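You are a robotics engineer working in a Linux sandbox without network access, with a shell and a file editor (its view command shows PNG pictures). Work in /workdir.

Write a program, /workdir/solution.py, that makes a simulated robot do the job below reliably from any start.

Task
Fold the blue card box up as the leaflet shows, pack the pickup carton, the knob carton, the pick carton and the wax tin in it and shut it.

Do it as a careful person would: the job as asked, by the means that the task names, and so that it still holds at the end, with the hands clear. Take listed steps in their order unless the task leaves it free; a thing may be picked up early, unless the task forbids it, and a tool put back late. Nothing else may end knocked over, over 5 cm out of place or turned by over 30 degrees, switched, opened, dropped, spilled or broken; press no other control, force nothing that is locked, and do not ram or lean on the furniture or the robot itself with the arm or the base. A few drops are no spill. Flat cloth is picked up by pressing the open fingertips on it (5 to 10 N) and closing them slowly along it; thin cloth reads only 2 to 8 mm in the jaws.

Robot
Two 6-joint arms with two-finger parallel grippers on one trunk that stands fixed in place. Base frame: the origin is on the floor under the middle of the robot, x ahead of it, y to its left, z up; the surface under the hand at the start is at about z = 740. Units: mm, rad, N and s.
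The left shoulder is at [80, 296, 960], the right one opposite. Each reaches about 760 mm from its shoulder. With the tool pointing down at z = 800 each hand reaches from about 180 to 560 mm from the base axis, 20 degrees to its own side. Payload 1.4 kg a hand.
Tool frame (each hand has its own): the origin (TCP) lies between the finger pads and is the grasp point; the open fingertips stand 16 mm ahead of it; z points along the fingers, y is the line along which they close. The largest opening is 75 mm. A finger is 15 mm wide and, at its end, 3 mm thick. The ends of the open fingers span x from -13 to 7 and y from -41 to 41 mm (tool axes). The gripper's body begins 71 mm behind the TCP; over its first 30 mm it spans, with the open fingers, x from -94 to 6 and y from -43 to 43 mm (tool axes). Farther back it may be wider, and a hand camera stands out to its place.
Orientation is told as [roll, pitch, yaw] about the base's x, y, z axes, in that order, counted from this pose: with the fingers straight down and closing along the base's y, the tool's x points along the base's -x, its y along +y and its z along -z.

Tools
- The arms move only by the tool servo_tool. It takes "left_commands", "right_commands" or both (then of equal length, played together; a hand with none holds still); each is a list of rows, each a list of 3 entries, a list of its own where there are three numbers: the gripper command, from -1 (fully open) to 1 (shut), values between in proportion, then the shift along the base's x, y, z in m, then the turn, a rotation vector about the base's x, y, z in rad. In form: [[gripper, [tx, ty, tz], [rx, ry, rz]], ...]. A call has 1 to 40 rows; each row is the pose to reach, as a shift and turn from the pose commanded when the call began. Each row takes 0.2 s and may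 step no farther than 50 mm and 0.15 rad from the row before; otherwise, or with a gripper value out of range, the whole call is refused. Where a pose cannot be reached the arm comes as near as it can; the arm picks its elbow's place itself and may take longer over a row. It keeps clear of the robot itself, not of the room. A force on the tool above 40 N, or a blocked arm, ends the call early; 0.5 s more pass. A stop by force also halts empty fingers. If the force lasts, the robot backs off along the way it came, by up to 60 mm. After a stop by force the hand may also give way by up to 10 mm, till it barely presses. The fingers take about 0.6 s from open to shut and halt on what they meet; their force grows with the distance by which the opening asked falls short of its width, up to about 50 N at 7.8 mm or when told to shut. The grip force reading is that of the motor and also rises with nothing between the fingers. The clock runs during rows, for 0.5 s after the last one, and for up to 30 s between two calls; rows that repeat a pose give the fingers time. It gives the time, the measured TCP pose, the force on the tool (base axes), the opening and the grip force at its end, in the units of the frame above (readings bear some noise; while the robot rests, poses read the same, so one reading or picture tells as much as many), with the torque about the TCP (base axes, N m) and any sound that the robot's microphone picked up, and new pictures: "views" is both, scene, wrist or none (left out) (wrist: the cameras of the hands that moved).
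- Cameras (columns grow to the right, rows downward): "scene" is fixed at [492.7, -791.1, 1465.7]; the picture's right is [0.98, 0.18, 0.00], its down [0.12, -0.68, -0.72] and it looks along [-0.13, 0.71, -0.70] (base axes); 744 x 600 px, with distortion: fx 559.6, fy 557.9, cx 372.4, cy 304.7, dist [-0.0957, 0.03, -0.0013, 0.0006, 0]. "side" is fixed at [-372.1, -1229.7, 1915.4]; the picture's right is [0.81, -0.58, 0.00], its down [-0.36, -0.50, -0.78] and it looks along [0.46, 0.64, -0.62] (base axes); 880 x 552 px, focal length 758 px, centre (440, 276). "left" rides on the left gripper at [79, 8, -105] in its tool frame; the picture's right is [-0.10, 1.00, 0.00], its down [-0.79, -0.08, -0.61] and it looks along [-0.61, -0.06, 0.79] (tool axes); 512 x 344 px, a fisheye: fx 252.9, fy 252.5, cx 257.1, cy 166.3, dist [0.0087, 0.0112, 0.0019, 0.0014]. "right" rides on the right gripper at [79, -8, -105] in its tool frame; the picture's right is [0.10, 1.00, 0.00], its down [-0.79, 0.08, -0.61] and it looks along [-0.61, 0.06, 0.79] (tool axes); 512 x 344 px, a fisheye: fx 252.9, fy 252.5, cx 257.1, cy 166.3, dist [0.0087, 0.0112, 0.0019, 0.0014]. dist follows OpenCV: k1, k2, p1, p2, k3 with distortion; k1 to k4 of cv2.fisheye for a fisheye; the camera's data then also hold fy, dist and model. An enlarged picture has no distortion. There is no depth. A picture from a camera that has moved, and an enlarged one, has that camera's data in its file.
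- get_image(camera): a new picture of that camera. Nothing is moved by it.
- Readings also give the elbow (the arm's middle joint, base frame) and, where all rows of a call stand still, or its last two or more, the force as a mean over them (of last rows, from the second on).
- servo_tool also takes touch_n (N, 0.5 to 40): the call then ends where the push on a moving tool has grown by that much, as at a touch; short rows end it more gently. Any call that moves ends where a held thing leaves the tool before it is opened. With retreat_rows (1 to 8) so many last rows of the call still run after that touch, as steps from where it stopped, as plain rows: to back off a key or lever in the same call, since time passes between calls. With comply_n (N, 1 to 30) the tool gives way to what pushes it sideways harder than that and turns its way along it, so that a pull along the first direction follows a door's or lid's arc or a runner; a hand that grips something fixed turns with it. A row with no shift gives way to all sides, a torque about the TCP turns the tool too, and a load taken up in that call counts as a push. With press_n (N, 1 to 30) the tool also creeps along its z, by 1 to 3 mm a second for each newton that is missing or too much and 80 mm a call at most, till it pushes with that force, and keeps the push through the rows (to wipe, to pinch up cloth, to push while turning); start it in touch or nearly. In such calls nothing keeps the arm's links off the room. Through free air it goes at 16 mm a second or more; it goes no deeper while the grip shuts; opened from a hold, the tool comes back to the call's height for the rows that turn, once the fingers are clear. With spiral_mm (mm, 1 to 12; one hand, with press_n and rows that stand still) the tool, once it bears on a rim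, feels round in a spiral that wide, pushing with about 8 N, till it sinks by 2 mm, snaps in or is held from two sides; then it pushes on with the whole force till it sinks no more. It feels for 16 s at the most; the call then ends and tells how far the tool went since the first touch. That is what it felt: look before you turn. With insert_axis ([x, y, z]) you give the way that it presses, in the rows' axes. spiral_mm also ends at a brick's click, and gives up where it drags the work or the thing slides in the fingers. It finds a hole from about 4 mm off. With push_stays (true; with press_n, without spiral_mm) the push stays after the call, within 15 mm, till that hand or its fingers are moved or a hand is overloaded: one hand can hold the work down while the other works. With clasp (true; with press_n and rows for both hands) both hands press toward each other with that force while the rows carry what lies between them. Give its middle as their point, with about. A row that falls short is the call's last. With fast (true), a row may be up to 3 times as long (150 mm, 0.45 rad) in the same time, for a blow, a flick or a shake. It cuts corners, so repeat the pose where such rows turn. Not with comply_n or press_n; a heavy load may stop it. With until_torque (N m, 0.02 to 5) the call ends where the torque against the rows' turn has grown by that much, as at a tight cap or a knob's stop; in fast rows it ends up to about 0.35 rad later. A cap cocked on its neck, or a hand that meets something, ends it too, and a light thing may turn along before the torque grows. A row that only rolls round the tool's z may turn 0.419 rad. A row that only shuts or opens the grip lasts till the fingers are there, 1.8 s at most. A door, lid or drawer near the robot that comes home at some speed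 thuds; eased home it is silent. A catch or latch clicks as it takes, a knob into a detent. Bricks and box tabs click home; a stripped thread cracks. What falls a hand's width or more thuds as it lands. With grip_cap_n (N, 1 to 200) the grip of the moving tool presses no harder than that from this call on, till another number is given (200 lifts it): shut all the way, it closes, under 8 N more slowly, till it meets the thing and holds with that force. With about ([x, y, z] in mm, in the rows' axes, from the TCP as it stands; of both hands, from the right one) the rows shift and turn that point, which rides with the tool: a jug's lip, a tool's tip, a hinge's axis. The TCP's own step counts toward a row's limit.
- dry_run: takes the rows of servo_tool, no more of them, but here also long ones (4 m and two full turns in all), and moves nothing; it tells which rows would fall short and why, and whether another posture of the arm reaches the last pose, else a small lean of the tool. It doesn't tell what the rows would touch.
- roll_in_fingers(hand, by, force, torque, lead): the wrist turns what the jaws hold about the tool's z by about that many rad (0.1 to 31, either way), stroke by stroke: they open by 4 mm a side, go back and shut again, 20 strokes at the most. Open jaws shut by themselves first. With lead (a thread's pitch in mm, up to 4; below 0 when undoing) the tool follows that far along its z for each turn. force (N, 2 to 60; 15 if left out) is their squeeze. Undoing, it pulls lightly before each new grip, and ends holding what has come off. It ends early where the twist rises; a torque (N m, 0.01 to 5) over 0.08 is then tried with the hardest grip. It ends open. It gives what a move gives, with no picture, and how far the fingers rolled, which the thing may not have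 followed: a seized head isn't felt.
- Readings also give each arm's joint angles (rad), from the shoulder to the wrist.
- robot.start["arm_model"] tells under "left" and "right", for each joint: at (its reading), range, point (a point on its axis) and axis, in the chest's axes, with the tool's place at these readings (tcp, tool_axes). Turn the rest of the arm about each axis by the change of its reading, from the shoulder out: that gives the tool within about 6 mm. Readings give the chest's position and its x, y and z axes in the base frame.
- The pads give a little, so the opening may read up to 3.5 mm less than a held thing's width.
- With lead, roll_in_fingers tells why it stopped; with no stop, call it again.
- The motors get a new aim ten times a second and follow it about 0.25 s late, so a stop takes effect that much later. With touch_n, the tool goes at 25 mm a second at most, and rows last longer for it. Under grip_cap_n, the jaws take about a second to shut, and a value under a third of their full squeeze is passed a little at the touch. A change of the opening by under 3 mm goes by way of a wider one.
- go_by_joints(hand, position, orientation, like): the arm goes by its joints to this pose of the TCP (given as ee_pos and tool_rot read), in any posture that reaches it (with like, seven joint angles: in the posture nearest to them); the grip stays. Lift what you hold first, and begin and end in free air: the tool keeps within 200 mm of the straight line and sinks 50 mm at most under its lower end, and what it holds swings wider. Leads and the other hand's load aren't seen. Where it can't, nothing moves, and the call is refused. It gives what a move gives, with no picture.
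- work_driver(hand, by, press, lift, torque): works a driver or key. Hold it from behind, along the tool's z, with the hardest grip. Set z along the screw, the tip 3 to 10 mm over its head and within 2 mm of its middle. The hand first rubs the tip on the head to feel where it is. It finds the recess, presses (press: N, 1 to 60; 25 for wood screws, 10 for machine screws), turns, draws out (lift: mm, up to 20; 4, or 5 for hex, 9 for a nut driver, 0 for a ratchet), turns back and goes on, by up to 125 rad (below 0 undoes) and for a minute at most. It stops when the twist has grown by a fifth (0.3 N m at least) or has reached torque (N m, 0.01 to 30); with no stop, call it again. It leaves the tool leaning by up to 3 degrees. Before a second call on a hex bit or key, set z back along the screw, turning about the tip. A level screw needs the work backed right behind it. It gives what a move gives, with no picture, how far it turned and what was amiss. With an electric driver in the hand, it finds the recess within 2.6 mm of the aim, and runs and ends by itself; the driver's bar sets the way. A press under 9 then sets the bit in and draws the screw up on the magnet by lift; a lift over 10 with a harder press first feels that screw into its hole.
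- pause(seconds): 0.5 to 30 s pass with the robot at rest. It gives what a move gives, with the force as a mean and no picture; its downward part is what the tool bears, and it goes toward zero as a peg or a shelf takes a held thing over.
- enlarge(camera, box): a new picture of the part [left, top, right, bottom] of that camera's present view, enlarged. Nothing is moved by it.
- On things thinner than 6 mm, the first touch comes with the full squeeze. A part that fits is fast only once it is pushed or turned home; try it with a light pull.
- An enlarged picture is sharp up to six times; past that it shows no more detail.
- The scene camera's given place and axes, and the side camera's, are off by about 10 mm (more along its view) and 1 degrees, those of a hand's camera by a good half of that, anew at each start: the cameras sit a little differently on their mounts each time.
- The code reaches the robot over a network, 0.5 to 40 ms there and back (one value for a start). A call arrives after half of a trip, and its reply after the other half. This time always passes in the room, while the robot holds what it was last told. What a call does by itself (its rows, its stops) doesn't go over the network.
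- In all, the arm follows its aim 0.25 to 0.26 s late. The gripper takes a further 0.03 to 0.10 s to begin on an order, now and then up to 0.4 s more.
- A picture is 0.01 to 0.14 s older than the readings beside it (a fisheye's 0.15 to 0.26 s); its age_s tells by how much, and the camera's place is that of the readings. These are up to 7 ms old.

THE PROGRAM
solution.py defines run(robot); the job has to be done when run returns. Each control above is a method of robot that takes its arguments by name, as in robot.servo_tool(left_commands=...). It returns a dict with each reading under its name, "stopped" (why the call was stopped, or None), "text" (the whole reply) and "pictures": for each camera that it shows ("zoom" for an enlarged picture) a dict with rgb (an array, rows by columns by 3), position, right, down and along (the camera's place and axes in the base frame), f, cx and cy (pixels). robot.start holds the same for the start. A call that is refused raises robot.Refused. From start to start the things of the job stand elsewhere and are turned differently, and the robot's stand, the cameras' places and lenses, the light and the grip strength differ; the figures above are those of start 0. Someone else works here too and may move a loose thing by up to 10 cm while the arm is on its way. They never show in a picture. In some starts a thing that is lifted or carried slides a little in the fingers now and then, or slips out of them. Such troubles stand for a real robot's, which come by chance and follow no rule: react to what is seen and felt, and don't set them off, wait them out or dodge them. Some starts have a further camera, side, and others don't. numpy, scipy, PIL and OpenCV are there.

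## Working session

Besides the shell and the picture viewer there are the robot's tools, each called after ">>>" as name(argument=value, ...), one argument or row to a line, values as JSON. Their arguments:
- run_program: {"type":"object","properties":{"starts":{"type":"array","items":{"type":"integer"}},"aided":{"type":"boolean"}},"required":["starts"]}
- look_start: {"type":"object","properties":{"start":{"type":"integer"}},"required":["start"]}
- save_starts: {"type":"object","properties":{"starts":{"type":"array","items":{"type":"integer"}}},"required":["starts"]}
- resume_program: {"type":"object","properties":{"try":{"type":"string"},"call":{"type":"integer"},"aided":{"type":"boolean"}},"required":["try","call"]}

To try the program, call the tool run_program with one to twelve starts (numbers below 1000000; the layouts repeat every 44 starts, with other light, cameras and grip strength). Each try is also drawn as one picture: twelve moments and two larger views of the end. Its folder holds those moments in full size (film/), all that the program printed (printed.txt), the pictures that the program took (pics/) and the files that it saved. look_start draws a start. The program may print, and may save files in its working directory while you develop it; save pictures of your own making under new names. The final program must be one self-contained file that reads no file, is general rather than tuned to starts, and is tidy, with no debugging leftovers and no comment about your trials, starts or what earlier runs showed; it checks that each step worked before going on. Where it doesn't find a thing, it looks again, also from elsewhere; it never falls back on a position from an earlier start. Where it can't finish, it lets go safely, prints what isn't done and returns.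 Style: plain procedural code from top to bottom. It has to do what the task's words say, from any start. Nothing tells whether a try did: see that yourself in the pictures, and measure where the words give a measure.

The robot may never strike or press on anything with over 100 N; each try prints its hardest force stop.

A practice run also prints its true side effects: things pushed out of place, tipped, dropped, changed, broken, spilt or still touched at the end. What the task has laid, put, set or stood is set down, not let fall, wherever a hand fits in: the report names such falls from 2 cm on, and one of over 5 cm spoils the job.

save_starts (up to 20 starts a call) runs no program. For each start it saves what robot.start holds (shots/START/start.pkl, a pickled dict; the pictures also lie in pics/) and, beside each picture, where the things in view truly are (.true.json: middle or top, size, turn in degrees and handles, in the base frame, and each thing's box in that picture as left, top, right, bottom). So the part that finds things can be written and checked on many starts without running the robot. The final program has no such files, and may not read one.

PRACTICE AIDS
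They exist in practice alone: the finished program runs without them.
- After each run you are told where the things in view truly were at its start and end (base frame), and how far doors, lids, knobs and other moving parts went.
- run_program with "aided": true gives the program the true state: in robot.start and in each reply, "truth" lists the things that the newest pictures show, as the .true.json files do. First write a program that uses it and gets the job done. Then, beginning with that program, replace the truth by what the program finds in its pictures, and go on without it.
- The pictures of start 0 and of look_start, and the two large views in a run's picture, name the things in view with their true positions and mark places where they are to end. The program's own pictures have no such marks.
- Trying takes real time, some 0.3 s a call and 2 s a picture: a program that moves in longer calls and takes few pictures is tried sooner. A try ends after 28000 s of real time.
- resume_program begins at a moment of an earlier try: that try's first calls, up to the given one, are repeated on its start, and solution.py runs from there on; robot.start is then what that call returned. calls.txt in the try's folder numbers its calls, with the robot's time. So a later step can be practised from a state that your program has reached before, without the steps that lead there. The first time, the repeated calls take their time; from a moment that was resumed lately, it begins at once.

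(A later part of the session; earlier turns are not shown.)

```bash
cd /workdir/dev; cat src/9_steps*
```

```text
# ---------------------------------------------------------------- handling the spares

FRONT_STATION = dict(x=375, y=-120, turn=2)  # where both arms reach the front best
LID_STATION = dict(x=368, y=-60, turn=8)  # and the lid
FAIR = 3.0  # a plan with this score will do


def persist(action, *arguments, tries=5):
    """Carries an action out, backing off and beginning it anew after a setback."""
    for attempt in range(tries):
        try:
            if attempt:
                back_off()
            return action(*arguments)
        except Setback as setback:
            reason = setback
    raise Failure(reason)


def open_for(name):
    return min(75, ITEMS[name].width + 26)


def plan_shift(name, targets, pitches):
    """How the left hand takes a spare and sets it down at one of the targets (x, y, turn)."""
    clutter, best = distance_to(things(name)), (NO_PLAN, None)
    yaws = range(0, 360, 30 if ITEMS[name].length == ITEMS[name].width else 180)

    def rate(place, grasp, gap):
        return plan(box, lambda _: [astride_item(place, height, grasp, gap) for height in (4, 85)], [(0, grasp)],
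                    clutter=clutter)
    for pitch in pitches:
        take = max((rate(items[name], dict(hand='left', yaw=yaw, pitch=pitch), open_for(name)) for yaw in yaws),
                   key=lambda option: option.score - 0.01 * abs(wrapped(items[name][2] + option.grasp['yaw'])))
        if take.score > max(best[0].score, 0):
            for target in targets:
                put = rate(target, {**take.grasp, 'yaw': 0}, ITEMS[name].width + 8)
                if min(take.score, put.score, 10) > best[0].score + 1:
                    best = (take._replace(score=min(take.score, put.score), balls=np.vstack([take.balls, put.balls])), target)
        if best[0].score > 9:
            break
    return best


def refind_item(name):
    """Looks at a spare from right above it. Gives its place, turned as it was believed to be."""
    believed, item = items[name], ITEMS[name]
    rating, place = find_item(look('left')[0], name)
    if rating < 0.6:
        sight(name)
        raise Setback(f'the {name} was not in sight')
    place[2] = believed[2] + wrapped(place[2] - believed[2], 180) * (item.length != item.width)
    items[name] = place
    if norm(place[:2] - believed[:2]) > 30 or abs(place[2] - believed[2]) > 20:
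        raise Setback(f'the {name} has been moved')
    return place


def pick_up(name, grasp):
    gap, width = open_for(name), ITEMS[name].width
    travel('left', astride_item(items[name], 70, grasp, gap))
    place = refind_item(name)
    move('left', astride_item(place, 36, grasp, gap))
    settle('left')
    move('left', astride_item(place, 4, grasp, gap), step=10)
    grip('left', 0, 5)
    if abs(opening('left') - width + 1) > 5:
        grip('left', 75)
        move('left', astride_item(place, 70, grasp, 75))
        raise Setback(f'the fingers did not close on the {name}')
    link['laden'] = True
    move('left', astride_item(place, 85, grasp, 0), step=15)


def put_down(name, grasp, target, base):
    """Sets the carried spare down at target(), on something this high. Tells whether it got there."""
    def at(height, gap=0):
        return astride_item(target(), base + height, {**grasp, 'yaw': 0}, gap)
    for way in (lambda: travel('left', at(82)), lambda: look('left'), lambda: move('left', at(40), step=20)):
        if carrying('left'):
            way()
    if not carrying('left'):
        return False
    settle('left')
    move('left', at(1.5), step=8)
    gap = ITEMS[name].width + 8
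    grip('left', gap)
    move('left', at(30, gap), step=15)
    move('left', at(82, gap), at(82, 75))
    return True


def shift_item(name, plan, target, base=0.0):
    """Takes a spare to target() and checks where it has come to lie."""
    stand_aside(plan)
    pick_up(name, plan.grasp)
    arrived = persist(put_down, name, plan.grasp, target, base, tries=3)
    link['laden'] = False
    if arrived:
        items[name] = target()
        rating, place = find_item(look('left')[0], name, base)
        if rating > 0.5:
            items[name] = place
            return
    sight(name)


def drag(hand, way):
    move(hand, way[1])
    settle(hand, 2)
    move(hand, *way[2:5], step=4)
    move(hand, way[5], step=8)
    move(hand, *way[6:8], step=6)
    move(hand, way[8])


def free_spots(name, states):
    """Spots within the left hand's easy reach, clear of all things and of the box in these states."""
    space = distance_to(things(name) | footprint([box, *states])) - np.hypot(*ITEMS[name][:2]) / 2
    reach = norm(MAP - [60, 300], axis=-1)
    rating = np.minimum(space, 32) - 0.03 * norm(MAP - items[name][:2], axis=-1) - 0.15 * np.maximum(170 - MAP[..., 1], 0)
    rating[(space < 3) | (reach > 485) | (MAP[..., 0] < max(room['near'] + 45, 285))] = -np.inf
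    spots = []
    while len(spots) < 12 and np.isfinite(rating.max()):
        spots.append(MAP[np.unravel_index(rating.argmax(), rating.shape)])
        rating[norm(MAP - spots[-1], axis=-1) < 30] = -np.inf
    return spots


def drag_nearer(name, spots):
    """Slides a spare that the fingers cannot close on toward one of the spots."""
    start, item, space = np.r_[items[name][:2], 0], ITEMS[name], distance_to(things(name))
    ends = [start + np.r_[spot - start[:2], 0] * min(1, 140 / norm(spot - start[:2])) for spot in spots]
    end = max(ends, key=lambda end: min(on_map(space, np.linspace(start, end, 8)[2:]).min(), 55) - 0.2 * norm(end - [60, 300, 0]))
    grasps = options(hand=('left',), yaw=(-15, -35, 5), pitch=(-12, -24, -34, -42, -48, -53))
    best = plan(box, lambda grasp: drag_way(start, end, item.height, grasp, 14), grasps)
    if best.score < -4:
        raise Failure(f'the {name} is out of reach')
    stand_aside(best)
    travel('left', drag_way(start, end, item.height, best.grasp, 75)[0])
    start = np.r_[refind_item(name)[:2], 0]
    drag('left', drag_way(start, end, item.height, best.grasp, 14))
    items[name] = end
    sight(name)


def put_aside(name, states=()):
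    """Moves a spare to a free spot within easy reach."""
    spots = free_spots(name, states)
    if not spots:
        raise Failure(f'there is no room for the {name}')
    for spot in spots[:5]:
        targets = [np.r_[spot, turn] for turn in (-75, -45, -105, -15, 15, 45, 75)]
        best, target = plan_shift(name, targets, (0, -12, 12, -24, 24, -34, 32, -42))
        if best.score > FAIR:
            return shift_item(name, best, lambda: target)
    drag_nearer(name, spots)


def in_box(name):
    local = (np.c_[item_outline(name, items[name]), np.full(len(item_outline(name, items[name])), TABLE)]
             - frame(box)[1]) @ frame(box)[0]
    return (np.abs(local[:, :2]) < [104, 84]).all()


def pack(name):
    """Brings a spare within reach, if need be, and sets it down in its place in the box."""
    u, v, turn = ITEMS[name].slot

    def slot(flip):
        return np.r_[over_floor(box, u, v, 0)[:2], box['turn'] + turn + flip]
    for attempt in range(6):
        inspect()
        if in_box(name) and norm(items[name][:2] - slot(0)[:2]) < 16:
            del items[name]
            return
        best, target = plan_shift(name, [slot(0), slot(180)], (0, -12, -21, 12))
        if best.score > (0 if attempt else FAIR):
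            flip = target[2] - slot(0)[2]
            shift_item(name, best, lambda: slot(flip), 2 * HALF_CARD)
        elif in_box(name):
            break
        else:
            put_aside(name)
    if not in_box(name):
        raise Failure(f'the {name} does not get into the box')
    del items[name]


# ---------------------------------------------------------------- placing the box

def displacement(a, b):
    return norm(outline(a, 'lid')[:2] - outline(b, 'lid')[:2], axis=1).mean() / 2 + \
        norm(outline(a, 'floor') - outline(b, 'floor'), axis=1).mean() / 2


def in_the_way(space):
    return [name for name, place in items.items() if on_map(space, item_outline(name, place)).min() < 20]


def choose_place(planner, station):
    """The cost and the state of the handiest place for the box at which the planner succeeds."""
    best = (planner(box).score, 0, dict(box))
    if best[0] > 2 * FAIR:
        return best[1:]
    home = {**box, **station}
    turns = np.arange(-30, 41, 10) + station['turn'] if standing_walls(box) else [box['turn']]
    places = [{**box, 'x': x, 'y': y, 'turn': turn} for x in station['x'] + np.arange(-30, 166, 15)
              for y in station['y'] + np.arange(-100, 76, 25) for turn in turns if x > room['near'] + 60]
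    clutter, rated = room['clutter'] & (distance_to(footprint([box])) > 14), []
    for place in places:
        cost = displacement(place, box) / 200 + displacement(place, home) / 100
        if displacement(place, box) > 10:
            space = distance_to(footprint(states_between(box, place, 3)))
            touched = np.count_nonzero(space[clutter] < 10)
            rated.append((cost + 0.6 * len(in_the_way(space)) + 2 * (touched > 0) + touched / 4, place))
    for count, (cost, place) in enumerate(sorted(rated, key=lambda option: option[0])[:900]):
        score = planner(place).score
        if score > best[0] and score > -4:
            best = max(best, (min(score, plan_move(box, place).score + 4), cost, place), key=lambda option: option[0])
        if best[0] > 9 or best[0] > FAIR + 2 and cost > best[1] + 0.7 or best[0] > 1 and count > 120:
            break
    return (best[1] if best[0] > 0 else 99), best[2]


def move_box(place):
    best = plan_move(box, place)
    hand, grasp = best.hand, best.grasp
    stand_aside(best)
    if 'wall' in grasp:
        def at(state, height, gap):
            return pinch_wall(state, grasp['wall'], grasp, height, gap)
        approach(hand, lambda: at(box, 85, 36))
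        move(hand, at(box, 25, 36), step=15)
        settle(hand, 1.5)
        grip(hand, 0, 6)
        states = states_between(box, {**box, **{key: place[key] for key in LID_STATION}}, 5)
        expect(15, {key: place[key] for key in LID_STATION})
        move(hand, *(at(state, 24, 0)._replace(load=np.r_[-UP, 0, 0, 0]) for state in states), step=14)
        settle(hand, 1.5)
        grip(hand, 36)
        move(hand, at(box, 95, 36))
    else:
        approach(hand, lambda: drag_way(drag_point(box), drag_point(place), 3, grasp, 60)[0])
        way = drag_way(drag_point(box), drag_point(place), 3, grasp, 60)
        expect(25, {key: place[key] for key in LID_STATION})
        drag(hand, way)
    look(hand)
    inspect()


def make_room(planner, station):
    """Gives the planner's plan, first moving the box and the spares near it if need be."""
    for _ in range(4):
        inspect()
        place = choose_place(planner, station)[1]
        states = states_between(box, place, 4)
        stays = displacement(place, box) < 1
        for _ in range(8):
            blocking = in_the_way(distance_to(footprint(states)))
            if blocking:
                persist(put_aside, blocking[0], states)
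        if not stays:
            move_box(place)
        best = planner(box)
        if best.score > (-4 if stays else 0):
            return best
    raise Failure('the arms cannot get at the box')


# ---------------------------------------------------------------- folding

# The last closing steps of a lift: by how much the hand leans in, and which finger bears it.
PINCH = [(0, 0), (0, 0), (0, 0), (0, -0.3), (0.4, -0.6), (0.9, -0.8), (1.4, -1), (2, -1)]


def lift(name, hand, grasp):
    """Raises a flat panel a little: one finger on its hinge, the other against its edge, they roll inward."""
    width = PANELS[name].width
    steps = PINCH[max(0, int((width - 5 + 3.4 * len(PINCH) - 75) / 3.4 + 1)):]
    gap, out, lean, level = width - 5 + 3.4 * len(steps), width + 10, -2.6, 0.0

    def outer_at(up, down=0.0, bearing=0):
        return across_hinge(box, name, grasp, out, up + level, lean, gap, 1, (0, -down), bearing)

    def inner_at(out, up, lean, gap, force=(0, 0)):
        return across_hinge(box, name, grasp, out, up + level, lean, gap, -1, force)

    def true_lean():
        along = true_pose(hand).R[:, 2] @ hinge(box, name)[1]
        return deg(np.arctan2(along[1], -along[2]))
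    approach(hand, lambda: outer_at(45))
    move(hand, outer_at(6))
    settle(hand)
    move(hand, outer_at(-5), outer_at(-1.5, 11), step=4)
    level += true_pose(hand).p[2] - goal(hand).p[2] - 1
    move(hand, outer_at(-1.5, 16), step=4)
    level += true_pose(hand).p[2] - goal(hand).p[2]
    both_down = true_lean() + deg(3 / gap)
    expect_slide(3)
    expect(8, {name: box[name] + 5})
    for count, (rise, bearing) in enumerate(steps + steps[-1:]):
        if count == len(steps) and now[hand + '_finger_force'] > 6.5:
            break
        gap, out = gap - (3.4 if count < len(steps) else 3.1), max(out - 2.2, width)
        if rise:
            lean += np.clip(both_down - deg(3 / gap) + rise - true_lean(), -0.5, 1.2)
        move(hand, outer_at(-1.5, 16, bearing))
    pivot, top = width - opening(hand) - 3, LIFT_ROLL + 3 * (name in ('inner', 'flap'))
    way = []
    for angle in np.linspace(lean, top, 12):
        down = bearable(angle, 20)
        way.append(inner_at(pivot + 3 * cos(angle), 1.5 + 3 * sin(angle), angle, gap,
                            (-np.clip(10.3 - down * sin(angle), 0, 3), -down)))
    move(hand, *way, step=4)
    wait(2)
    expect(8, {name: 17 if now[hand + '_finger_force'] > 4 else 5})
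    gap = min(75, width + 16)
    move(hand, inner_at(pivot, 1.5, top, gap, (0, -6)), inner_at(pivot - 2, 9, top, gap), step=8)
    move(hand, inner_at(pivot - 5, 55, top, gap))
    look(hand)


def plan_crease(state, name, over):
    """The plan for a lift, rated also by how well the panel can then be folded there."""
    best = plan_lift(state, name)
    if over and best.score > 0:
        return best._replace(score=min(best.score, plan_fold({**state, name: 17}, name, over).score + 2))
    return best


def crease(name, over, station, least=9):
    """Lifts a flat panel until a finger can get under its edge."""
    def once(tilt, least):
        inspect(name)
        if box[name] >= least:
            return
        best = make_room(lambda state: plan_crease(state, name, over), station)
        stand_aside(best)
        lift(name, best.hand, {**best.grasp, 'pitch': best.grasp['pitch'] * tilt})
        inspect(name)
    for tilt in (1, -1, 0, 2, 1, -1, 0):
        persist(once, tilt, least, tries=4)
    if box[name] < 7:
        raise Failure(f'the {name} does not come off the table')


def overbend(hand, name, grasp, over):
    """Pushes an upright panel on to `over` degrees, harder wherever it stalls."""
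    origin, axes = hinge(box, name)

    def reached():
        pose = true_pose(hand)
        _, out, up = (pose.p + pose.R @ (TIP + [0, grasp['flip'] * pose.gap / 2, 0]) - origin) @ axes
        up -= 8 * abs(sin(grasp['pitch']))
        return wrapped(deg(np.arctan2(up, out) + HALF_CARD / np.hypot(out, up)) - 90) + 90
    angle, added = np.clip(reached(), 80, over), 0.0
    for _ in range(16):
        aim = min(angle + 14, over + 2)
        move(hand, on_face(box, name, grasp, aim, 0.8, added, (aim - angle) / 2), step=8)
        before, angle = angle, max(reached(), 80)
        if angle > over - 3 or added > 14:
            return
        if angle - before < 0.4 * (aim - before):
            added += 1.7 if 'side' in name and angle > 125 else 0.8


def bend(name, over, station):
    """One hand holds the box down while the other bends a panel to `over` degrees."""
    best = make_room(lambda state: plan_fold(state, name, over), station)
    hand, holder, ear = best.hand, OTHER[best.hand], 'ear' in name
    (u, v), R = best.hold
    hold_down(holder, u, v, R, 14 if ear else 18)
    approach(hand, lambda: fold_way(box, name, best.grasp, over)[0][0])
    before, swing, _, after = fold_way(box, name, best.grasp, over)
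    if not ear:
        brace(holder, goal(holder).load[:3] + 2.5 * hinge(box, name)[1][:, 1])
    move(hand, *before)
    settle(hand, 1.5)
    expect(15, {name: 0.62 * (over - 9)})
    if ear:
        expect(5, {PANELS[name].parent: box[PANELS[name].parent]})
        move(hand, *swing, step=12)
        settle(hand, 0, 3)
    else:
        expect(15, {other: -20 for other in carried_by([name]) if 'ear' in other})  # the card under them bends the ears outward
        move(hand, *swing, step=7)
        overbend(hand, name, best.grasp, over)
    wait(3.5)
    move(hand, *after, step=15)
    let_go(holder)
    look(hand)
    inspect(name)


def fold(name, least, over, most, station):
    """Folds a panel until it stays at `least` degrees, overbending it to between `over` and `most` degrees."""
    before = -99
    for _ in range(6):
        persist(inspect, name)
        missed, before = box[name] < before + 3, box[name]
        if before >= least:
            return
        if 'ear' not in name:
            crease(name, over, station, 18 if missed else 9)
        persist(bend, name, over, station)
        if box[name] > least - 6 and over == most:
            return
        if box[name] > 0.75 * least:
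            over = min(most, over + max(5, (least + 4 - box[name]) / 0.62))
    if box[name] < least - 8:
        raise Failure(f'the {name} stays at {box[name]:.0f} degrees')


def fold_sides():
    def cost(name):
        return choose_place(lambda state: plan_crease(state, name, 157), FRONT_STATION)[0]
    for name in sorted(('side-', 'side+'), key=cost):
        fold(name, 86, 157, 164, FRONT_STATION)


def plan_front(state):
    """Rates a place for all the work at the front."""
    best = plan_roll({**state, 'inner': 15, 'front ear+': 85, 'front ear-': 85})
    for name in ('front ear+', 'front ear-'):
        if best.score > 0 and state[name] < 60:
            best = best._replace(score=min(best.score, plan_fold(state, name, 145).score))
    return best


def fold_front_ears():
    persist(make_room, plan_front, FRONT_STATION)
    crease('inner', None, FRONT_STATION)
    for mark in '+-':
        fold('front ear' + mark, 78, 145, 158, FRONT_STATION)


def seat(mark):
    """Sets a side wall upright, so that its ear is low enough for the front wall's top to pass."""
    best = plan_seat(box, mark)
    if best.score > 0:
        stand_aside(best)
        approach(best.hand, lambda: seat_way(box, mark, best.grasp)[0])
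        way = seat_way(box, mark, best.grasp)
        move(best.hand, way[1])
        settle(best.hand, 1.5, 1)
        expect(3, {'side' + mark: 88})
        move(best.hand, *way[2:4], way[3], step=4)
        move(best.hand, *way[4:], step=15)


def roll_front():
    """Raises the front wall and turns the inner wall down over the ears. Tells whether its tabs caught."""
    best = make_room(plan_front, FRONT_STATION)
    if box['front'] < 10:
        for mark in '+-':
            seat(mark)
    (u, v), R = best.hold
    grasp = best.grasp
    hold_down('right', u, v, R, 14)
    approach('left', lambda: shifted(roll_way(box, grasp)[0], 10 * frame(box)[0][:, 1] + 40 * UP))
    way, ahead = roll_way(box, grasp), frame(box)[0][:, 1]
    move('left', shifted(way[0], 10 * ahead))
    settle('left', 2, 1)
    expect(20, {'front': 70, 'inner': 60})
    expect(2, {'top': 55})
    move('left', *way[:7], step=10)
    brace('right', 3 * ahead - 18 * UP)
    for pose in way[7:]:
        move('left', pose, step=10)
    move('left', astride_front(box, grasp, 26, 32, 9), step=5)
    for down in (12, 16, 20):
        move('left', astride_front(box, grasp, 18, 32, down), step=4)
        if true_pose('left').p[2] < goal('left').p[2] + 6:
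            break
    let_go('right')
    move('right', shifted(goal('right'), 60 * UP - 90 * ahead))
    caught = squeeze_front(grasp) or squeeze_front(grasp)
    grip('left', 75, 4)
    move('left', shifted(goal('left'), 75 * UP))
    return caught


def squeeze_front(grasp):
    """Squeezes the doubled wall and strokes it downward. Tells whether the inner wall then stays."""
    move('left', *(astride_front(box, grasp, 17, gap, down) for gap, down in ((26, 8), (21, 5), (14, 2))), step=3)
    grip('left', 0, 5)
    grip('left', 7.5)
    move('left', astride_front(box, grasp, 10, 7.5, 18), astride_front(box, grasp, 4, 7.5, 24), step=3)
    grip('left', 11)
    grip('left', 0, 4)
    for gap in (7, 12):
        grip('left', gap)
        wait(0.5)
    move('left', astride_front(box, grasp, 4, 12), step=3)
    return now['left_finger_force'] < 2.5 and opening('left') < 13.5


def press_front(u):
    """Presses on the doubled front wall, so that its tabs go into their slots."""
    def at(height, down=0.0):
        return fingertip(over_floor(box, u, 77, height), leaning(box, 0, -3), 0, -down * UP)
    approach('left', lambda: at(95))
    move('left', at(63))
    settle('left')
    move('left', at(52), step=4)
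    for down in (15, 27):
        move('left', at(54, down), step=4)
    move('left', at(56), step=8)
    move('left', at(95))


def lock_front():
    link['clicks'] = 0
    for _ in range(4):
        if persist(roll_front):
            expect(2, {'front': 90, 'top': 80, 'inner': 100, 'front ear+': 90, 'front ear-': 90, 'side+': 90, 'side-': 90})
            for u in (0, 45, -45):
                if u == 0 or link['clicks'] < 2:
                    persist(press_front, u)
            if link['clicks']:
                locked.extend(('front', 'top', 'inner', 'front ear+', 'front ear-', 'side+', 'side-'))
                expect(1, dict.fromkeys(locked, 90))
                return
    raise Failure('the tabs do not hold')


def fold_back_ears():
    for mark in '+-':
        fold('back ear' + mark, 83, 150, 162, LID_STATION)


def fold_lid_edges():
    for mark in '+-':
        fold('wing' + mark, 89, 158, 168, LID_STATION)
    fold('flap', 52, 103, 115, LID_STATION)


# ---------------------------------------------------------------- packing and shutting

def plan_lid(state):
    """Rates a place for the work with the lid, for which the arms have little room."""
    off = [abs(state['x'] - LID_STATION['x']), abs(state['y'] - LID_STATION['y']) - 28,
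           2.5 * abs(state['turn'] - LID_STATION['turn'])]
    return NO_PLAN._replace(score=16 - max(off))


def swing_back():
    """Swings the back wall up by the flap, far enough for it to stay off the table."""
    make_room(plan_lid, LID_STATION)
    hold_down('left', 0, 10, leaning(box, 0, 0, 28), 15)

    def raised_to(angle):
        return {**box, 'back': angle, 'lid': angle / 12, 'flap': box['flap'] + 8 - angle / 4}
    approach('right', lambda: pinch_flap(raised_to(box['back'] + 3), 30, 75))
    angles = np.linspace(box['back'] + 3, 58, 11)
    move('right', pinch_flap(raised_to(angles[0]), 30), step=15)
    settle('right', 1.5)
    grip('right', 0, 5)
    up = [pinch_flap(raised_to(angle), 0, force=1.2) for angle in angles[1:]]
    down = [{**box, 'back': angle, 'lid': 1} for angle in (48, 40, 32, 24)]
    expect(8, {'back': 18})
    expect(4, {'lid': 1, 'flap': box['flap']})
    move('right', *up, step=12)
    move('right', *(pinch_flap(state, 0) for state in down), step=12)
    grip('right', 30)
    move('right', pinch_flap(down[-1], 30, 75))
    let_go('left')
    look('right')
    inspect('back')


def raise_back():
    for _ in range(3):
        persist(swing_back)
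        if box['back'] > 11:
            return
    raise Failure('the back wall does not stay up')


def pack_all():
    for name in ITEMS:
        persist(pack, name, tries=7)


def lower_lid():
    """The right hand brings the lid over from behind, while the left holds the box by its contents."""
    def state(back, lid):
        return {**box, 'back': max(back, box['back']), 'lid': max(lid, box['lid'])}

    def push(*corners):
        pairs = [pair for a, b in zip(corners, corners[1:]) for pair in np.linspace(a, b, 6)[1:]]
        move('right', *(behind_lid(state(*pair), 1.3 if pair[0] <= 75 else 1.6) for pair in pairs), step=12)
    hold_down('left', -4, 10, leaning(box, 0, 0, 40), 11, 29)
    approach('right', lambda: shifted(behind_lid(box, 0, 35), 90 * UP - 20 * frame(box)[0][:, 1]))
    ahead = frame(box)[0][:, 1]
    move('right', behind_lid(box, 0, 35), behind_lid(box, 0, 10))
    settle('right', 2, 1)
    push((box['back'], box['lid']), (75, 12), (90, 40))
    way = goal('left')
    move('left', shifted(way, 2 * UP), step=8)
    move('left', shifted(way, 75 * ahead + 52 * UP), shifted(way, 200 * ahead + 70 * UP))
    arms['left']['hold'] = None
    push((90, 40), (90, 52), (90, 66))
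    settle('right', 1.5)
    expect(2, {'back': 90})
    expect(4, {'lid': 66})
    expect_slide(4)


def tuck_flap():
    """The left hand takes the lid over, bends the flap in behind the front wall and presses it home."""
    ahead = frame(box)[0][:, 1]
    move('left', shifted(astride_ridge(box, lean=42, gap=75), 90 * ahead + 40 * UP))
    look('left')
    ahead, rest = frame(box)[0][:, 1], box['flap']
    state = {**box, 'back': 90, 'flap': rest + 2}
    first = astride_ridge(state, lean=42, gap=75, above=5)
    move('left', shifted(first, 15 * ahead + 30 * UP), first)
    settle('left', 1.5)
    move('left', astride_ridge(state, 1.2, lean=42, gap=75), step=5)
    way = behind_lid(state, 0, 3)
    move('right', way, shifted(way, 5 * UP - 60 * ahead), step=12)
    move('right', fingertip(over_floor(box, 0, -120, 130), leaning(box, 0, 0, -25)), behind_box(box, 70), behind_box(box, 8))
    settle('right', 1.5, 1)
    move('right', behind_box(box, -3), behind_box(box, -1, 12), step=4)
    move('right', behind_box(box, -1, 12, 2))
    arms['right']['hold'] = (10, -88)
    astride = astride_ridge(state, 1.2, clear=7)
    leans = np.linspace(42, deg(np.arcsin(-astride.R[:, 2] @ ahead)), 6)[1:]
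    move('left', *(astride_ridge(state, 1.2, lean=lean, gap=75) for lean in leans), astride, step=12)
    settle('left', 1.5, 1)
    for flap, lid in ((85, 67), (103, 68), (103, 74), (102, 78)):
        states = states_between(state, {**state, 'flap': flap, 'lid': lid}, 3)
        move('left', *(astride_ridge(each, np.interp(each['lid'], (67, 74, 84), (1.2, 2.2, 4)),
                                     0.077 * (each['flap'] - rest)) for each in states), step=6)
        state = states[-1]
    gap = goal('left').gap
    move('left', *(astride_ridge(state, 2, lean=lean, gap=wide) for lean, wide in ((35, gap), (20, gap + 4), (8, 58))), step=6)
    move('left', *(astride_ridge({**state, 'lid': lid}, force, lean=8, gap=58) for lid, force in ((86, 3), (90, 4), (91, 8))),
         step=5)
    state['lid'] = 90
    move('left', *(astride_ridge(state, lean=8, gap=58, above=above) for above in (0, 12)), step=4)
    move('left', astride_ridge(state, lean=8, gap=58, above=70))
    let_go('right')
    expect(8, {'back': 90, 'lid': 90})
    expect(2, {'flap': 88})


def shut_once():
    inspect('back', 'lid')
    make_room(plan_lid, LID_STATION)
    lower_lid()
    tuck_flap()
    wait(3)
    inspect('back', 'lid')


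def shut():
    for _ in range(4):
        persist(shut_once)
        if box['back'] > 82 and box['back'] + box['lid'] > 174:
            return
        expect(15, {'flap': 65})
        persist(inspect, 'flap')
    raise Failure('the lid does not stay shut')


def withdraw():
    """Sets down what is still carried and takes both hands out of the way."""
    if carrying('left'):
        pose = true_pose('left')
        move('left', shifted(pose._replace(gap=0), (TABLE + 22 - pose.p[2]) * UP), step=8)
        grip('left', 75)
        back_off()
    for hand in SIDE:
        park(hand)


STEPS = [('finding the things', lambda: persist(survey)), ('the side walls', fold_sides), ('the front ears', fold_front_ears),
         ('the front wall', lock_front), ('the back ears', fold_back_ears), ('the wings and the flap', fold_lid_edges),
         ('the back wall', raise_back), ('packing', pack_all), ('shutting', shut)]


def begin(robot):
    link.update(robot=robot, clicks=0, laden=False, lots=np.random.default_rng(0))
    now.update(robot.start)
    for hand in SIDE:
        arms[hand] = dict(goal=measured(hand), aim=measured(hand), lead=np.zeros(6), offset=np.zeros(6), hold=None)
    start_belief(robot.start)


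def run(robot):
    begin(robot)
    for index, (_, step) in enumerate(STEPS):
        try:
            room['margin'] = 0.0
            step()
        except Failure as reason:
            print(f'Stopped: {reason}. Not done:', ', '.join(name for name, _ in STEPS[index:]))
            break
    try:
        persist(withdraw, tries=3)
    except Failure as reason:
        print(f'The hands could not be parked: {reason}')
```

```bash
cd /workdir/dev; cat src/1_arm.py src/2_box.py src/3_ways.py
```

```text
"""Folds the blue card box up, packs the four spares in it and shuts it.

The box is tracked as a jointed model that is fitted to the hand cameras' pictures; the same
fit calibrates the arms. Each fold is planned for both hands (one holds, one folds), played
with the expected forces fed forward, and measured before the next one begins.
Lengths are in mm, forces in N, and angles in degrees except for the arms' joints.
"""
import re
from collections import namedtuple
from itertools import product

import cv2
import numpy as np
from scipy import ndimage
from scipy.spatial.transform import Rotation

rad, deg, norm = np.radians, np.degrees, np.linalg.norm


class Setback(Exception):
    """A move went wrong; the step may be tried again."""


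class Failure(Exception):
    """A step cannot be finished."""


# ---------------------------------------------------------------- the arms

SIDE = {'left': 1, 'right': -1}
OTHER = {'left': 'right', 'right': 'left'}
TABLE = 740.0
UP = np.array([0.0, 0.0, 1.0])
DOWNWARD = np.diag([-1.0, 1.0, -1.0])
TIP = np.array([-3.0, 0.0, 16.0])  # the shut fingertips, in the tool's axes
JOINT_REF = rad([0, 0, 90, 90, 90, 0])
JOINT_MIN = np.array([-2.583, -1.535, 0.035, -1.535, 0.035, -2.059])
JOINT_MAX = np.array([3.019, 2.059, 3.054, 1.535, 3.106, 2.059])
JOINT_STIFFNESS = np.array([80, 80, 80, 10, 10, 10]) * 1000.0  # N mm a rad
JOINT_FRICTION = rad([0.3, 0.65, 0.5, 0.45, 0.35, 0.35])  # by how much a joint trails its aim
MOST_GIVE = rad(18)  # with the tool turned much farther off its aim, the arm counts as blocked

# A pose of the TCP, the opening, and the force and torque that the hand is to exert there.
Way = namedtuple('Way', 'p R gap load', defaults=(0.0, np.zeros(6)))


def spin(axis, angle):
    """Rotation matrices about the x, y or z axis (0, 1, 2); the angle is in rad."""
    c, s = np.cos(angle), np.sin(angle)
    i, j = (axis + 1) % 3, (axis + 2) % 3
    R = np.zeros(np.shape(angle) + (3, 3))
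    R[..., axis, axis] = 1
    R[..., i, i] = R[..., j, j] = c
    R[..., j, i], R[..., i, j] = s, -s
    return R


def from_rotvec(vector):
    return Rotation.from_rotvec(vector).as_matrix()


def to_rotvec(R):
    return Rotation.from_matrix(R).as_rotvec()


def sin(angle):
    return np.sin(rad(angle))


def cos(angle):
    return np.cos(rad(angle))


def wrapped(angle, period=360):
    return (angle + period / 2) % period - period / 2


def links(hand, q):
    """Origin and axes of the upper arm, the forearm, both wrist links and the tool."""
    s, d = SIDE[hand], np.asarray(q) - JOINT_REF
    R1 = spin(2, -s * d[..., 0])
    R2 = R1 @ spin(1, d[..., 1])
    R3 = R2 @ spin(1, d[..., 2])
    R4 = R3 @ spin(1, d[..., 3])
    R5 = R4 @ spin(0, s * d[..., 4])
    R6 = R5 @ spin(2, s * d[..., 5])
    shoulder = R1 @ [20, 0, 0] + [60, 300 * s, 960]
    elbow = shoulder + R2 @ [0, 0, 264]
    wrist = elbow + R3 @ [245, 0, 60]
    knuckle = wrist + R4 @ [0, 0, -74]
    return [(shoulder, R2), (elbow, R3), (wrist, R4), (knuckle, R5),
            (knuckle + R6 @ [-44, 0, -166.3], R6 @ DOWNWARD)]


def forward(hand, q):
    return links(hand, q)[-1]


def inverse(hand, p, R):
    """Joint angles for tool poses, and how far (rad) they are within the arm's range."""
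    s, flange = SIDE[hand], R @ DOWNWARD
    knuckle = p + flange @ [44, 0, 166.3] - [60, 300 * s, 960]
    azimuth = np.arctan2(knuckle[..., 1], knuckle[..., 0])
    M = spin(2, -azimuth) @ flange
    pitch = np.arctan2(M[..., 0, 2], M[..., 2, 2])
    tilt = np.arcsin(np.clip(-M[..., 1, 2], -1, 1))
    roll = np.arctan2(M[..., 1, 0], M[..., 1, 1])
    x = np.hypot(knuckle[..., 0], knuckle[..., 1]) - 20 + 74 * np.sin(pitch)
    z = knuckle[..., 2] + 74 * np.cos(pitch)
    upper, fore = 264, np.hypot(245, 60)
    stretch = (x * x + z * z - upper ** 2 - fore ** 2) / (2 * upper * fore)
    bend = np.arccos(np.clip(stretch, -1, 0.94))
    lift = np.arctan2(x, z) - np.arctan2(fore * np.sin(bend), upper + fore * np.cos(bend))
    elbow = bend - np.arctan2(245, 60)
    q = JOINT_REF + np.stack([-s * azimuth, lift, elbow, pitch - lift - elbow, s * tilt, s * roll], -1)
    return q, np.minimum(np.minimum(q - JOINT_MIN, JOINT_MAX - q).min(-1), 0.88 - stretch)


def joints_at(hand, pose):
    return inverse(hand, pose[0], pose[1])[0]


def joint_axes(hand, q):
    """Direction of each joint's axis and a point on it."""
    s = SIDE[hand]
    (shoulder, R2), (elbow, _), (wrist, R4), (knuckle, R5), _ = links(hand, q)
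    axes = np.broadcast_arrays(-s * UP, R2[..., 1], R2[..., 1], R2[..., 1], s * R4[..., 0], s * R5[..., 2])
    points = np.broadcast_arrays([60, 300 * s, 960], shoulder, elbow, wrist, knuckle, knuckle)
    return np.stack(axes, -2), np.stack(points, -2)


def joint_give(hand, q, load):
    """How far the soft joints give when the tool exerts this load, or as much of it as they bear."""
    axes, points = joint_axes(hand, q)
    torques = np.cross(forward(hand, q)[0][..., None, :] - points, load[..., None, :3]) + load[..., None, 3:]
    give = (axes * torques).sum(-1) / JOINT_STIFFNESS
    turn = norm((axes * give[..., None]).sum(-2), axis=-1, keepdims=True)
    return give * MOST_GIVE / np.maximum(turn, MOST_GIVE)


def fingertip(tip, R, gap=0.0, force=(0, 0, 0), finger=0, bearing=None):
    """The way point with a finger's tip (-1, 1; 0 is between them) at `tip`.

    The force acts at that same finger unless `bearing` names another.
    """
    def lever(f):
        return R @ (TIP + [0, f * gap / 2, 0])
    torque = np.cross(lever(finger if bearing is None else bearing), force)
    return Way(tip - lever(finger), R, gap, np.r_[force, torque])


def shifted(way, by):
    """The same way point elsewhere and without its load."""
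    return Way(way.p + by, way.R, way.gap)


# ---------------------------------------------------------------- the box
# Blank coordinates (u, v, w) start at the floor's middle: v runs toward the front wall, w up.
# '+' marks the side that is farther from the robot. A box state is a dict of the floor's
# x, y and turn, and of each panel's fold angle.

HALF_CARD = 1.5
Panel = namedtuple('Panel', 'parent hinge outward width outline')


def mirrored(half):
    return half + [(-u, v) for u, v in half[::-1]]


def make_panels():
    panels = {
        'floor': (None, (0, 0), (0, 1), 0, mirrored([(101.5, -81.4), (101.5, 81.4)])),
        'front': ('floor', (0, 81.4), (0, 1), 53.1, mirrored([(101.5, 81.4), (101.5, 134.5)])),
        'top': ('front', (0, 134.5), (0, 1), 6.6, mirrored([(98.5, 134.5), (98.5, 141.1)])),
        'inner': ('top', (0, 141.1), (0, 1), 50.9, mirrored([(98.5, 141.1), (96.5, 192)])),
        'back': ('floor', (0, -81.4), (0, -1), 53.1, mirrored([(101.5, -134.5), (101.5, -81.4)])),
        'lid': ('back', (0, -134.5), (0, -1), 153, mirrored([(97.1, -287.5), (97.1, -134.5)])),
        'flap': ('lid', (0, -287.5), (0, -1), 44.5, mirrored([(81, -332), (92, -287.5)]))}
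    for s, mark in ((1, '+'), (-1, '-')):
        for name, parent, (u, v), (du, dv), width, outline in (
                ('side', 'floor', (101.5, 0), (1, 0), 53.5,
                 [(101.5, -78.2), (155, -78.2), (155, 78.2), (101.5, 78.2)]),
                ('front ear', 'side' + mark, (128, 78.2), (0, 1), 59.3,
                 [(103.5, 78.2), (153.5, 78.2), (153.5, 118), (143, 137.5), (103.5, 137.5)]),
                ('back ear', 'side' + mark, (128, -78.2), (0, -1), 59.3,
                 [(104.5, -137.5), (143, -137.5), (153.5, -118), (153.5, -78.2), (104.5, -78.2)]),
                ('wing', 'lid', (97.1, -222), (1, 0), 45.9,
                 [(97.1, -280), (143, -262), (143, -187), (131, -166), (117, -151), (105, -142),
                  (97.1, -139.5)])):
            panels[name + mark] = (parent, (s * u, v), (s * du, dv), width, [(s * a, b) for a, b in outline][::s])
    return {name: Panel(*entry[:4], np.array(entry[4], float)) for name, entry in panels.items()}


PANELS = make_panels()
FOLDS = list(PANELS)[1:]
RIDGE = -287.5  # v of the crease between the lid and its flap


def hinge_axes(name):
    """In blank coordinates: along the hinge, outward over the panel, and up."""
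    du, dv = PANELS[name].outward
    return np.array([[dv, du, 0], [-du, dv, 0], [0, 0, 1.0]])


def frame(box, name='floor'):
    """Rotation and shift that take a panel's blank coordinates to the base frame."""
    if name == 'floor':
        return spin(2, rad(box['turn'])), np.array([box['x'], box['y'], TABLE + HALF_CARD])
    R, t = frame(box, PANELS[name].parent)
    if not box[name]:
        return R, t
    axes, pivot = hinge_axes(name), np.r_[PANELS[name].hinge, 0]
    fold = axes @ spin(0, rad(box[name])) @ axes.T
    return R @ fold, t + R @ (pivot - fold @ pivot)


def point(box, name, u, v, w=0.0):
    R, t = frame(box, name)
    return R @ [u, v, w] + t


def over_floor(box, u, v, height):
    return point(box, 'floor', u, v, height - HALF_CARD)


def hinge(box, name):
    """Middle of a panel's hinge and the axes that the panel has when it is unfolded."""
    R, t = frame(box, PANELS[name].parent)
    return R @ np.r_[PANELS[name].hinge, 0] + t, R @ hinge_axes(name)


def outline(box, name):
    R, t = frame(box, name)
    return PANELS[name].outline @ R[:, :2].T + t


def lineage(name):
    """The folds that move this panel."""
    return [] if name == 'floor' else [name] + lineage(PANELS[name].parent)


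def carried_by(names):
    return [other for other in FOLDS if set(names) & set(lineage(other))]


def bounds(name):
    """Outward normals and offsets of the planes that bound a panel, its two faces last."""
    corners = PANELS[name].outline
    edges = np.roll(corners, -1, 0) - corners
    normals = np.c_[edges[:, 1], -edges[:, 0], np.zeros(len(edges))] / norm(edges, axis=1)[:, None]
    return np.vstack([normals, UP, -UP]), np.r_[(normals[:, :2] * corners).sum(1), HALF_CARD, HALF_CARD]


BOUNDS = {name: bounds(name) for name in PANELS}


def states_between(a, b, count):
    return [{k: a[k] + (b[k] - a[k]) * s for k in a} for s in np.linspace(0, 1, count + 1)[1:]]


def leaning(box, yaw=0, lean_u=0, lean_v=0):
    """A downward tool, turned by yaw from the box's axes, its top leaning toward +u and +v."""
    return frame(box)[0] @ from_rotvec(rad([-lean_v, lean_u, 0])) @ spin(2, rad(yaw)) @ DOWNWARD


# ---------------------------------------------------------------- the moves, as way points
# A fold's way has four parts: coming near, the swing, the overbend, and leaving.

# The outline of the shut, wedge-shaped fingers in the tool's axes.
WEDGE = np.array([(x, y * (3.5 + 0.18 * d), TIP[2] - d)
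                  for d in range(0, 46, 3) for x in (7, -3, -13 - 0.84 * d) for y in (-1, 1)])
SIDEWAYS_LIMIT = 8.0  # the side load that the soft wrist bears well


def bearable(lean, force):
    """The part of a downward force that a leaning tool can bear."""
    return min(force, SIDEWAYS_LIMIT / max(0.1, sin(lean)))


def across_hinge(box, name, grasp, out, up, lean, gap, finger, force=(0, 0), bearing=None):
    """A way point with the fingers closing across a hinge, in that hinge's axes.

    finger 1 is the outer one, -1 the inner one; a positive lean tips the hand inward;
    the force is given as (outward, up).
    """
    origin, axes = hinge(box, name)
    flip = grasp['flip']
    R = axes @ spin(0, rad(lean)) @ spin(1, rad(grasp['pitch'])) @ spin(2, np.pi * (flip < 0)) @ DOWNWARD
    return fingertip(origin + axes @ [grasp['along'], out, up], R, gap, axes @ np.r_[0, force],
                     finger * flip, None if bearing is None else bearing * flip)


def against(box, name, u, v, R, force=0.0, clear=0.0, within=None, drag=0.0, face=-1):
    """Shut fingers against a panel's outer (-1) or inner (1) face, their tip over (u, v)."""
    Q, t = frame(box, name)
    wedge = (WEDGE - TIP) @ R.T @ Q + [u, v, 0]
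    depth = (-face * wedge[within(wedge) if within else slice(None), 2]).max()
    return fingertip(Q @ [u, v, face * (HALF_CARD + clear + depth)] + t, R, 0, Q @ [0, drag, -face * force])


def lift_way(box, name, grasp):
    """The poses that bound a lift: astride the flat panel, and rolled inward."""
    width = PANELS[name].width
    return [across_hinge(box, name, grasp, width + 10, 45, 0, 75, 1),
            across_hinge(box, name, grasp, width + 10, -1, -3, 72, 1, (0, -15), 0),
            across_hinge(box, name, grasp, 3, 3, 18, width, -1, (-3, -19)),
            across_hinge(box, name, grasp, 3, 3, LIFT_ROLL, width, -1, (-3, -13)),
            across_hinge(box, name, grasp, 0, 55, LIFT_ROLL, width + 16, -1)]


LIFT_ROLL = 37


def crease_moment(name, angle):
    """What it takes (N mm) to bend a crease this far for the first time."""
    return {'side': 4.5, 'wing': 3.4, 'flap': 2.6}[name.rstrip('+-')] * (0.38 * angle + 5.6)


def on_face(box, name, grasp, angle, effort=1.0, added=0.0, lagging=0.0):
    """The outer finger on a panel that is bent past upright, pushing about square to it."""
    r = PANELS[name].width - np.interp(angle, (90, 120), (15, 12))
    force, facing = effort * crease_moment(name, angle) / r + added, angle - lagging + np.interp(angle, (100, 135), (0, 10))
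    up = r * sin(angle) - HALF_CARD * cos(angle) + 8 * abs(sin(grasp['pitch']))  # the fingertip's lower corner leads
    return across_hinge(box, name, grasp, r * cos(angle) + HALF_CARD * sin(angle), up, 0, 30, 1,
                        (-force * sin(facing), force * cos(facing)))


def push_way(box, name, grasp, over):
    """The outer finger takes a raised panel's edge and bends it over to `over` degrees."""
    width, start = PANELS[name].width, np.clip(box[name], 3, 88)
    overlap = np.clip(width * sin(start) - 2, 4, 13)

    def at(angle, effort=1.0, clear=0.0, up=0.0):
        c, s, early = cos(angle), sin(angle), np.interp(angle, (30, 75), (1, 0))
        force = effort * crease_moment(name, min(angle, (angle - start + 4.4) / 0.38)) / width
        high = width * s - HALF_CARD * c - np.interp(angle, (75, 90), (overlap, overlap + 2)) + 8 * abs(sin(grasp['pitch']))
        return across_hinge(box, name, grasp, width * c + HALF_CARD * s + clear, high + up, np.interp(angle, (60, 90), (-8, 0)),
                            np.interp(angle, (25, 80), (width + 14, 30)), 1,
                            (-5 * effort * early - 1.3 * force * (1 - early), 0.5 * force * early))

    rest = 0.62 * (over - 9) - 12
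    return ([at(start, 0, 9, 50), at(start, 0, 9, 4)],
            [at(start, 0, 8), at(start, 0), at(start, 0.5)] + [at(a) for a in np.linspace(start, 88, 11)],
            [on_face(box, name, grasp, a, 1, 5 * (a > 130 and 'side' in name)) for a in np.linspace(88, over, 4)[1:]],
            [on_face(box, name, grasp, a, 0) for a in np.linspace(over, 90, 5)[1:]] + [at(rest, 0), at(rest, 0, 4, 50)])


def ear_way(box, name, grasp, over):
    """The shut fingers swing an ear round its upright hinge to `over` degrees."""
    s, end = (1 if name.endswith('+') else -1), PANELS[name].outward[1]

    def at(angle, effort=1.0, clear=0.0, height=28.0):
        R = leaning(box, grasp['yaw'] + s * end * (max(angle, 55) - 90), grasp['pitch'], end * grasp['lean'])
        return against({**box, name: angle}, name, s * (101.5 + height), end * 121.2, R,
                       effort * (0.0163 * angle + 0.3), clear, lambda wedge: s * wedge[:, 0] < 156)

    before, after = at(box[name], 0, 12), at(over - 55, 0, 6, 20)
    return ([shifted(before, 60 * UP), before],
            [at(a, height=np.interp(a, (70, 135), (32, 16))) for a in np.linspace(box[name], over, 13)],
            [],
            [at(a, 0, height=18) for a in np.linspace(over, over - 55, 5)[1:]] + [after, shifted(after, 65 * UP)])


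def seat_way(box, mark, grasp):
    """The shut fingers press on a folded front ear's top edge, which sets its side wall upright."""
    side, u = 'side' + mark, 153.5 if mark == '+' else -153.5
    return [fingertip(point({**box, side: angle}, 'front ear' + mark, u, 106) + above * UP,
                      leaning(box, grasp['yaw'], grasp['pitch']), 0, -down * UP)
            for angle, above, down in ((box[side], 45, 0), (box[side], 9, 0), (box[side], -2, 2), (91, -2, 8), (88, 4, 0), (88, 45, 0))]


# Rolling the front over: the angles of the front wall, its top and the inner wall's added
# bend; the hand's lean and opening; the forces across and along the inner wall; and how far
# from its hinge the finger bears.
ROLL = np.array([(0, 0, 0, 28, 0, 0, 0, 48), (20, 7, 12, 28, 0, 2, 0, 40), (45, 8, 14, 28, 0, 3, 0, 36),
                 (70, 8, 14, 28, 0, 3.5, 0, 28), (89, 10, 16, 28, 60, 6, 1, 17), (90, 30, 18, 25, 60, 10, 3.5, 18),
                 (90, 60, 18, 18, 56, 10, 3.5, 22), (90, 80, 20, 8, 46, 10, 3, 26)], float)


def roll_states(box):
    rows = [[np.interp(x, range(len(ROLL)), column) for column in ROLL.T] for x in np.arange(0, 7.1, 0.5)]
    bend = min(box['inner'], 20)
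    return [({**box, 'front': row[0], 'top': row[1], 'inner': bend + row[2]}, row[3:]) for row in rows]


def roll_way(box, grasp):
    """The fingers raise the front wall by the inner wall and turn that down over the ears."""
    way = []
    for state, (lean, gap, across, along, r) in roll_states(box):
        R = leaning(box, 0, grasp['pitch'], lean)
        if state['front'] < 89:
            tip = against(state, 'inner', 0, 141.1 + r, R, within=lambda wedge: wedge[:, 1] < 192.5).p + R @ TIP
        else:
            tip = point(state, 'inner', 0, 141.1 + r, -HALF_CARD)
        way.append(fingertip(tip, R, gap, frame(state, 'inner')[0] @ [0, along, across], -1))
    return way


def astride_front(box, grasp, height, gap, force=0.0):
    """The fingers on both sides of the doubled front wall."""
    return fingertip(point(box, 'floor', 0, 82.9, height), leaning(box, 0, grasp['pitch']), gap, -force * UP, 1, -1)


def pinch_wall(box, name, grasp, height, gap):
    thick = name == 'front'
    return across_hinge(box, name, grasp, -3.3 * thick, height, 0, gap, 0)


def pinch_flap(box, gap, r=22.0, force=0.0):
    """The fingers on both sides of the flap, coming from its edge."""
    Q, t = frame(box, 'flap')
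    R = np.c_[np.cross(Q[:, 2], Q[:, 1]), Q[:, 2], Q[:, 1]]
    return fingertip(Q @ [-40, RIDGE - r, 0] + t, R, gap, force * frame(box, 'lid')[0][:, 2])


def behind_lid(box, force=0.0, clear=0.0):
    """The shut fingers behind the lid, just under its ridge."""
    slope = box['back'] + box['lid']
    lean = np.interp(slope, (10, 60, 125, 156), (28, 22, 22, 34))
    R, ahead = leaning(box, 0, 0, -lean), frame(box)[0][:, 1]
    if slope + lean < 100:
        tip = point(box, 'lid', -35, RIDGE) + 20 * R[:, 2] - (9 + clear) * R[:, 1]
    else:
        tip = point(box, 'lid', -35, RIDGE + 20, -HALF_CARD - clear - 3.5 * abs(sin(slope + lean)))
    return fingertip(tip, R, 0, force * (frame(box, 'lid')[0][:, 2] + np.interp(slope, (20, 70), (1.2, 0)) * ahead))


def astride_ridge(box, on_lid=0.0, on_flap=0.0, lean=None, gap=None, above=0.0, clear=0.0):
    """One fingertip on the lid and, unless lean and gap are given, the other on the flap."""
    inner = point(box, 'lid', 45, RIDGE + 25, -HALF_CARD - above)
    span = (point(box, 'flap', 45, RIDGE - 31, -HALF_CARD - clear) - inner) @ frame(box)[0]
    gap = norm(span) if gap is None else gap
    R = leaning(box, 0, 0, deg(np.arctan2(-span[2], span[1])) if lean is None else lean)
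    way = fingertip(inner, R, gap, on_lid * frame(box, 'lid')[0][:, 2], -1)
    return way._replace(load=way.load + fingertip(inner, R, gap, on_flap * frame(box, 'flap')[0][:, 2], 1).load)


def standing(place, height, grasp, gap, force=(0, 0, 0)):
    """The fingertips level, their lowest corner this high over a place (x, y, turn)."""
    R = spin(2, rad(place[2] + grasp['yaw'])) @ spin(1, rad(grasp['pitch'])) @ DOWNWARD
    return fingertip(np.r_[place[:2], TABLE + height + 10 * abs(sin(grasp['pitch']))], R, gap, force)


def astride_item(place, height, grasp, gap):
    """The fingers on both sides of a spare, their pads at its middle."""
    ahead = 8 * sin(-grasp['pitch']) - 2
    turn = place[2] + grasp['yaw']
    return standing(place + ahead * np.array([cos(turn), sin(turn), 0]), height, grasp, gap)


def drag_way(start, end, top, grasp, gap):
    """The fingertips press on a thing whose top is this high, and slide it over the table."""
    down = -bearable(abs(grasp['pitch']) + 20, 10) * UP
    pull = down + np.r_[0.36 * norm(down) * (end - start)[:2] / norm((end - start)[:2]), 0]
    return [standing(place, top + height, grasp, gap, force) for place, height, force in (
        (start, 55, 0 * UP), (start, 7, 0 * UP), (start, -7, 0 * UP), (start, -5, down), (start, -5, pull),
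        (end, -5, pull), (end, -5, down), (end, 0, 0 * UP), (end, 55, 0 * UP))]


def behind_box(box, height, down=0.0, ahead=0.0):
    """The shut fingers on the table behind the back wall, as a stop for the box."""
    return fingertip(over_floor(box, 10, -88.5 - 0.16 * max(height, 0), height), leaning(box, 0, 0, -9), 0,
                     frame(box)[0] @ [0, ahead, -down])
```

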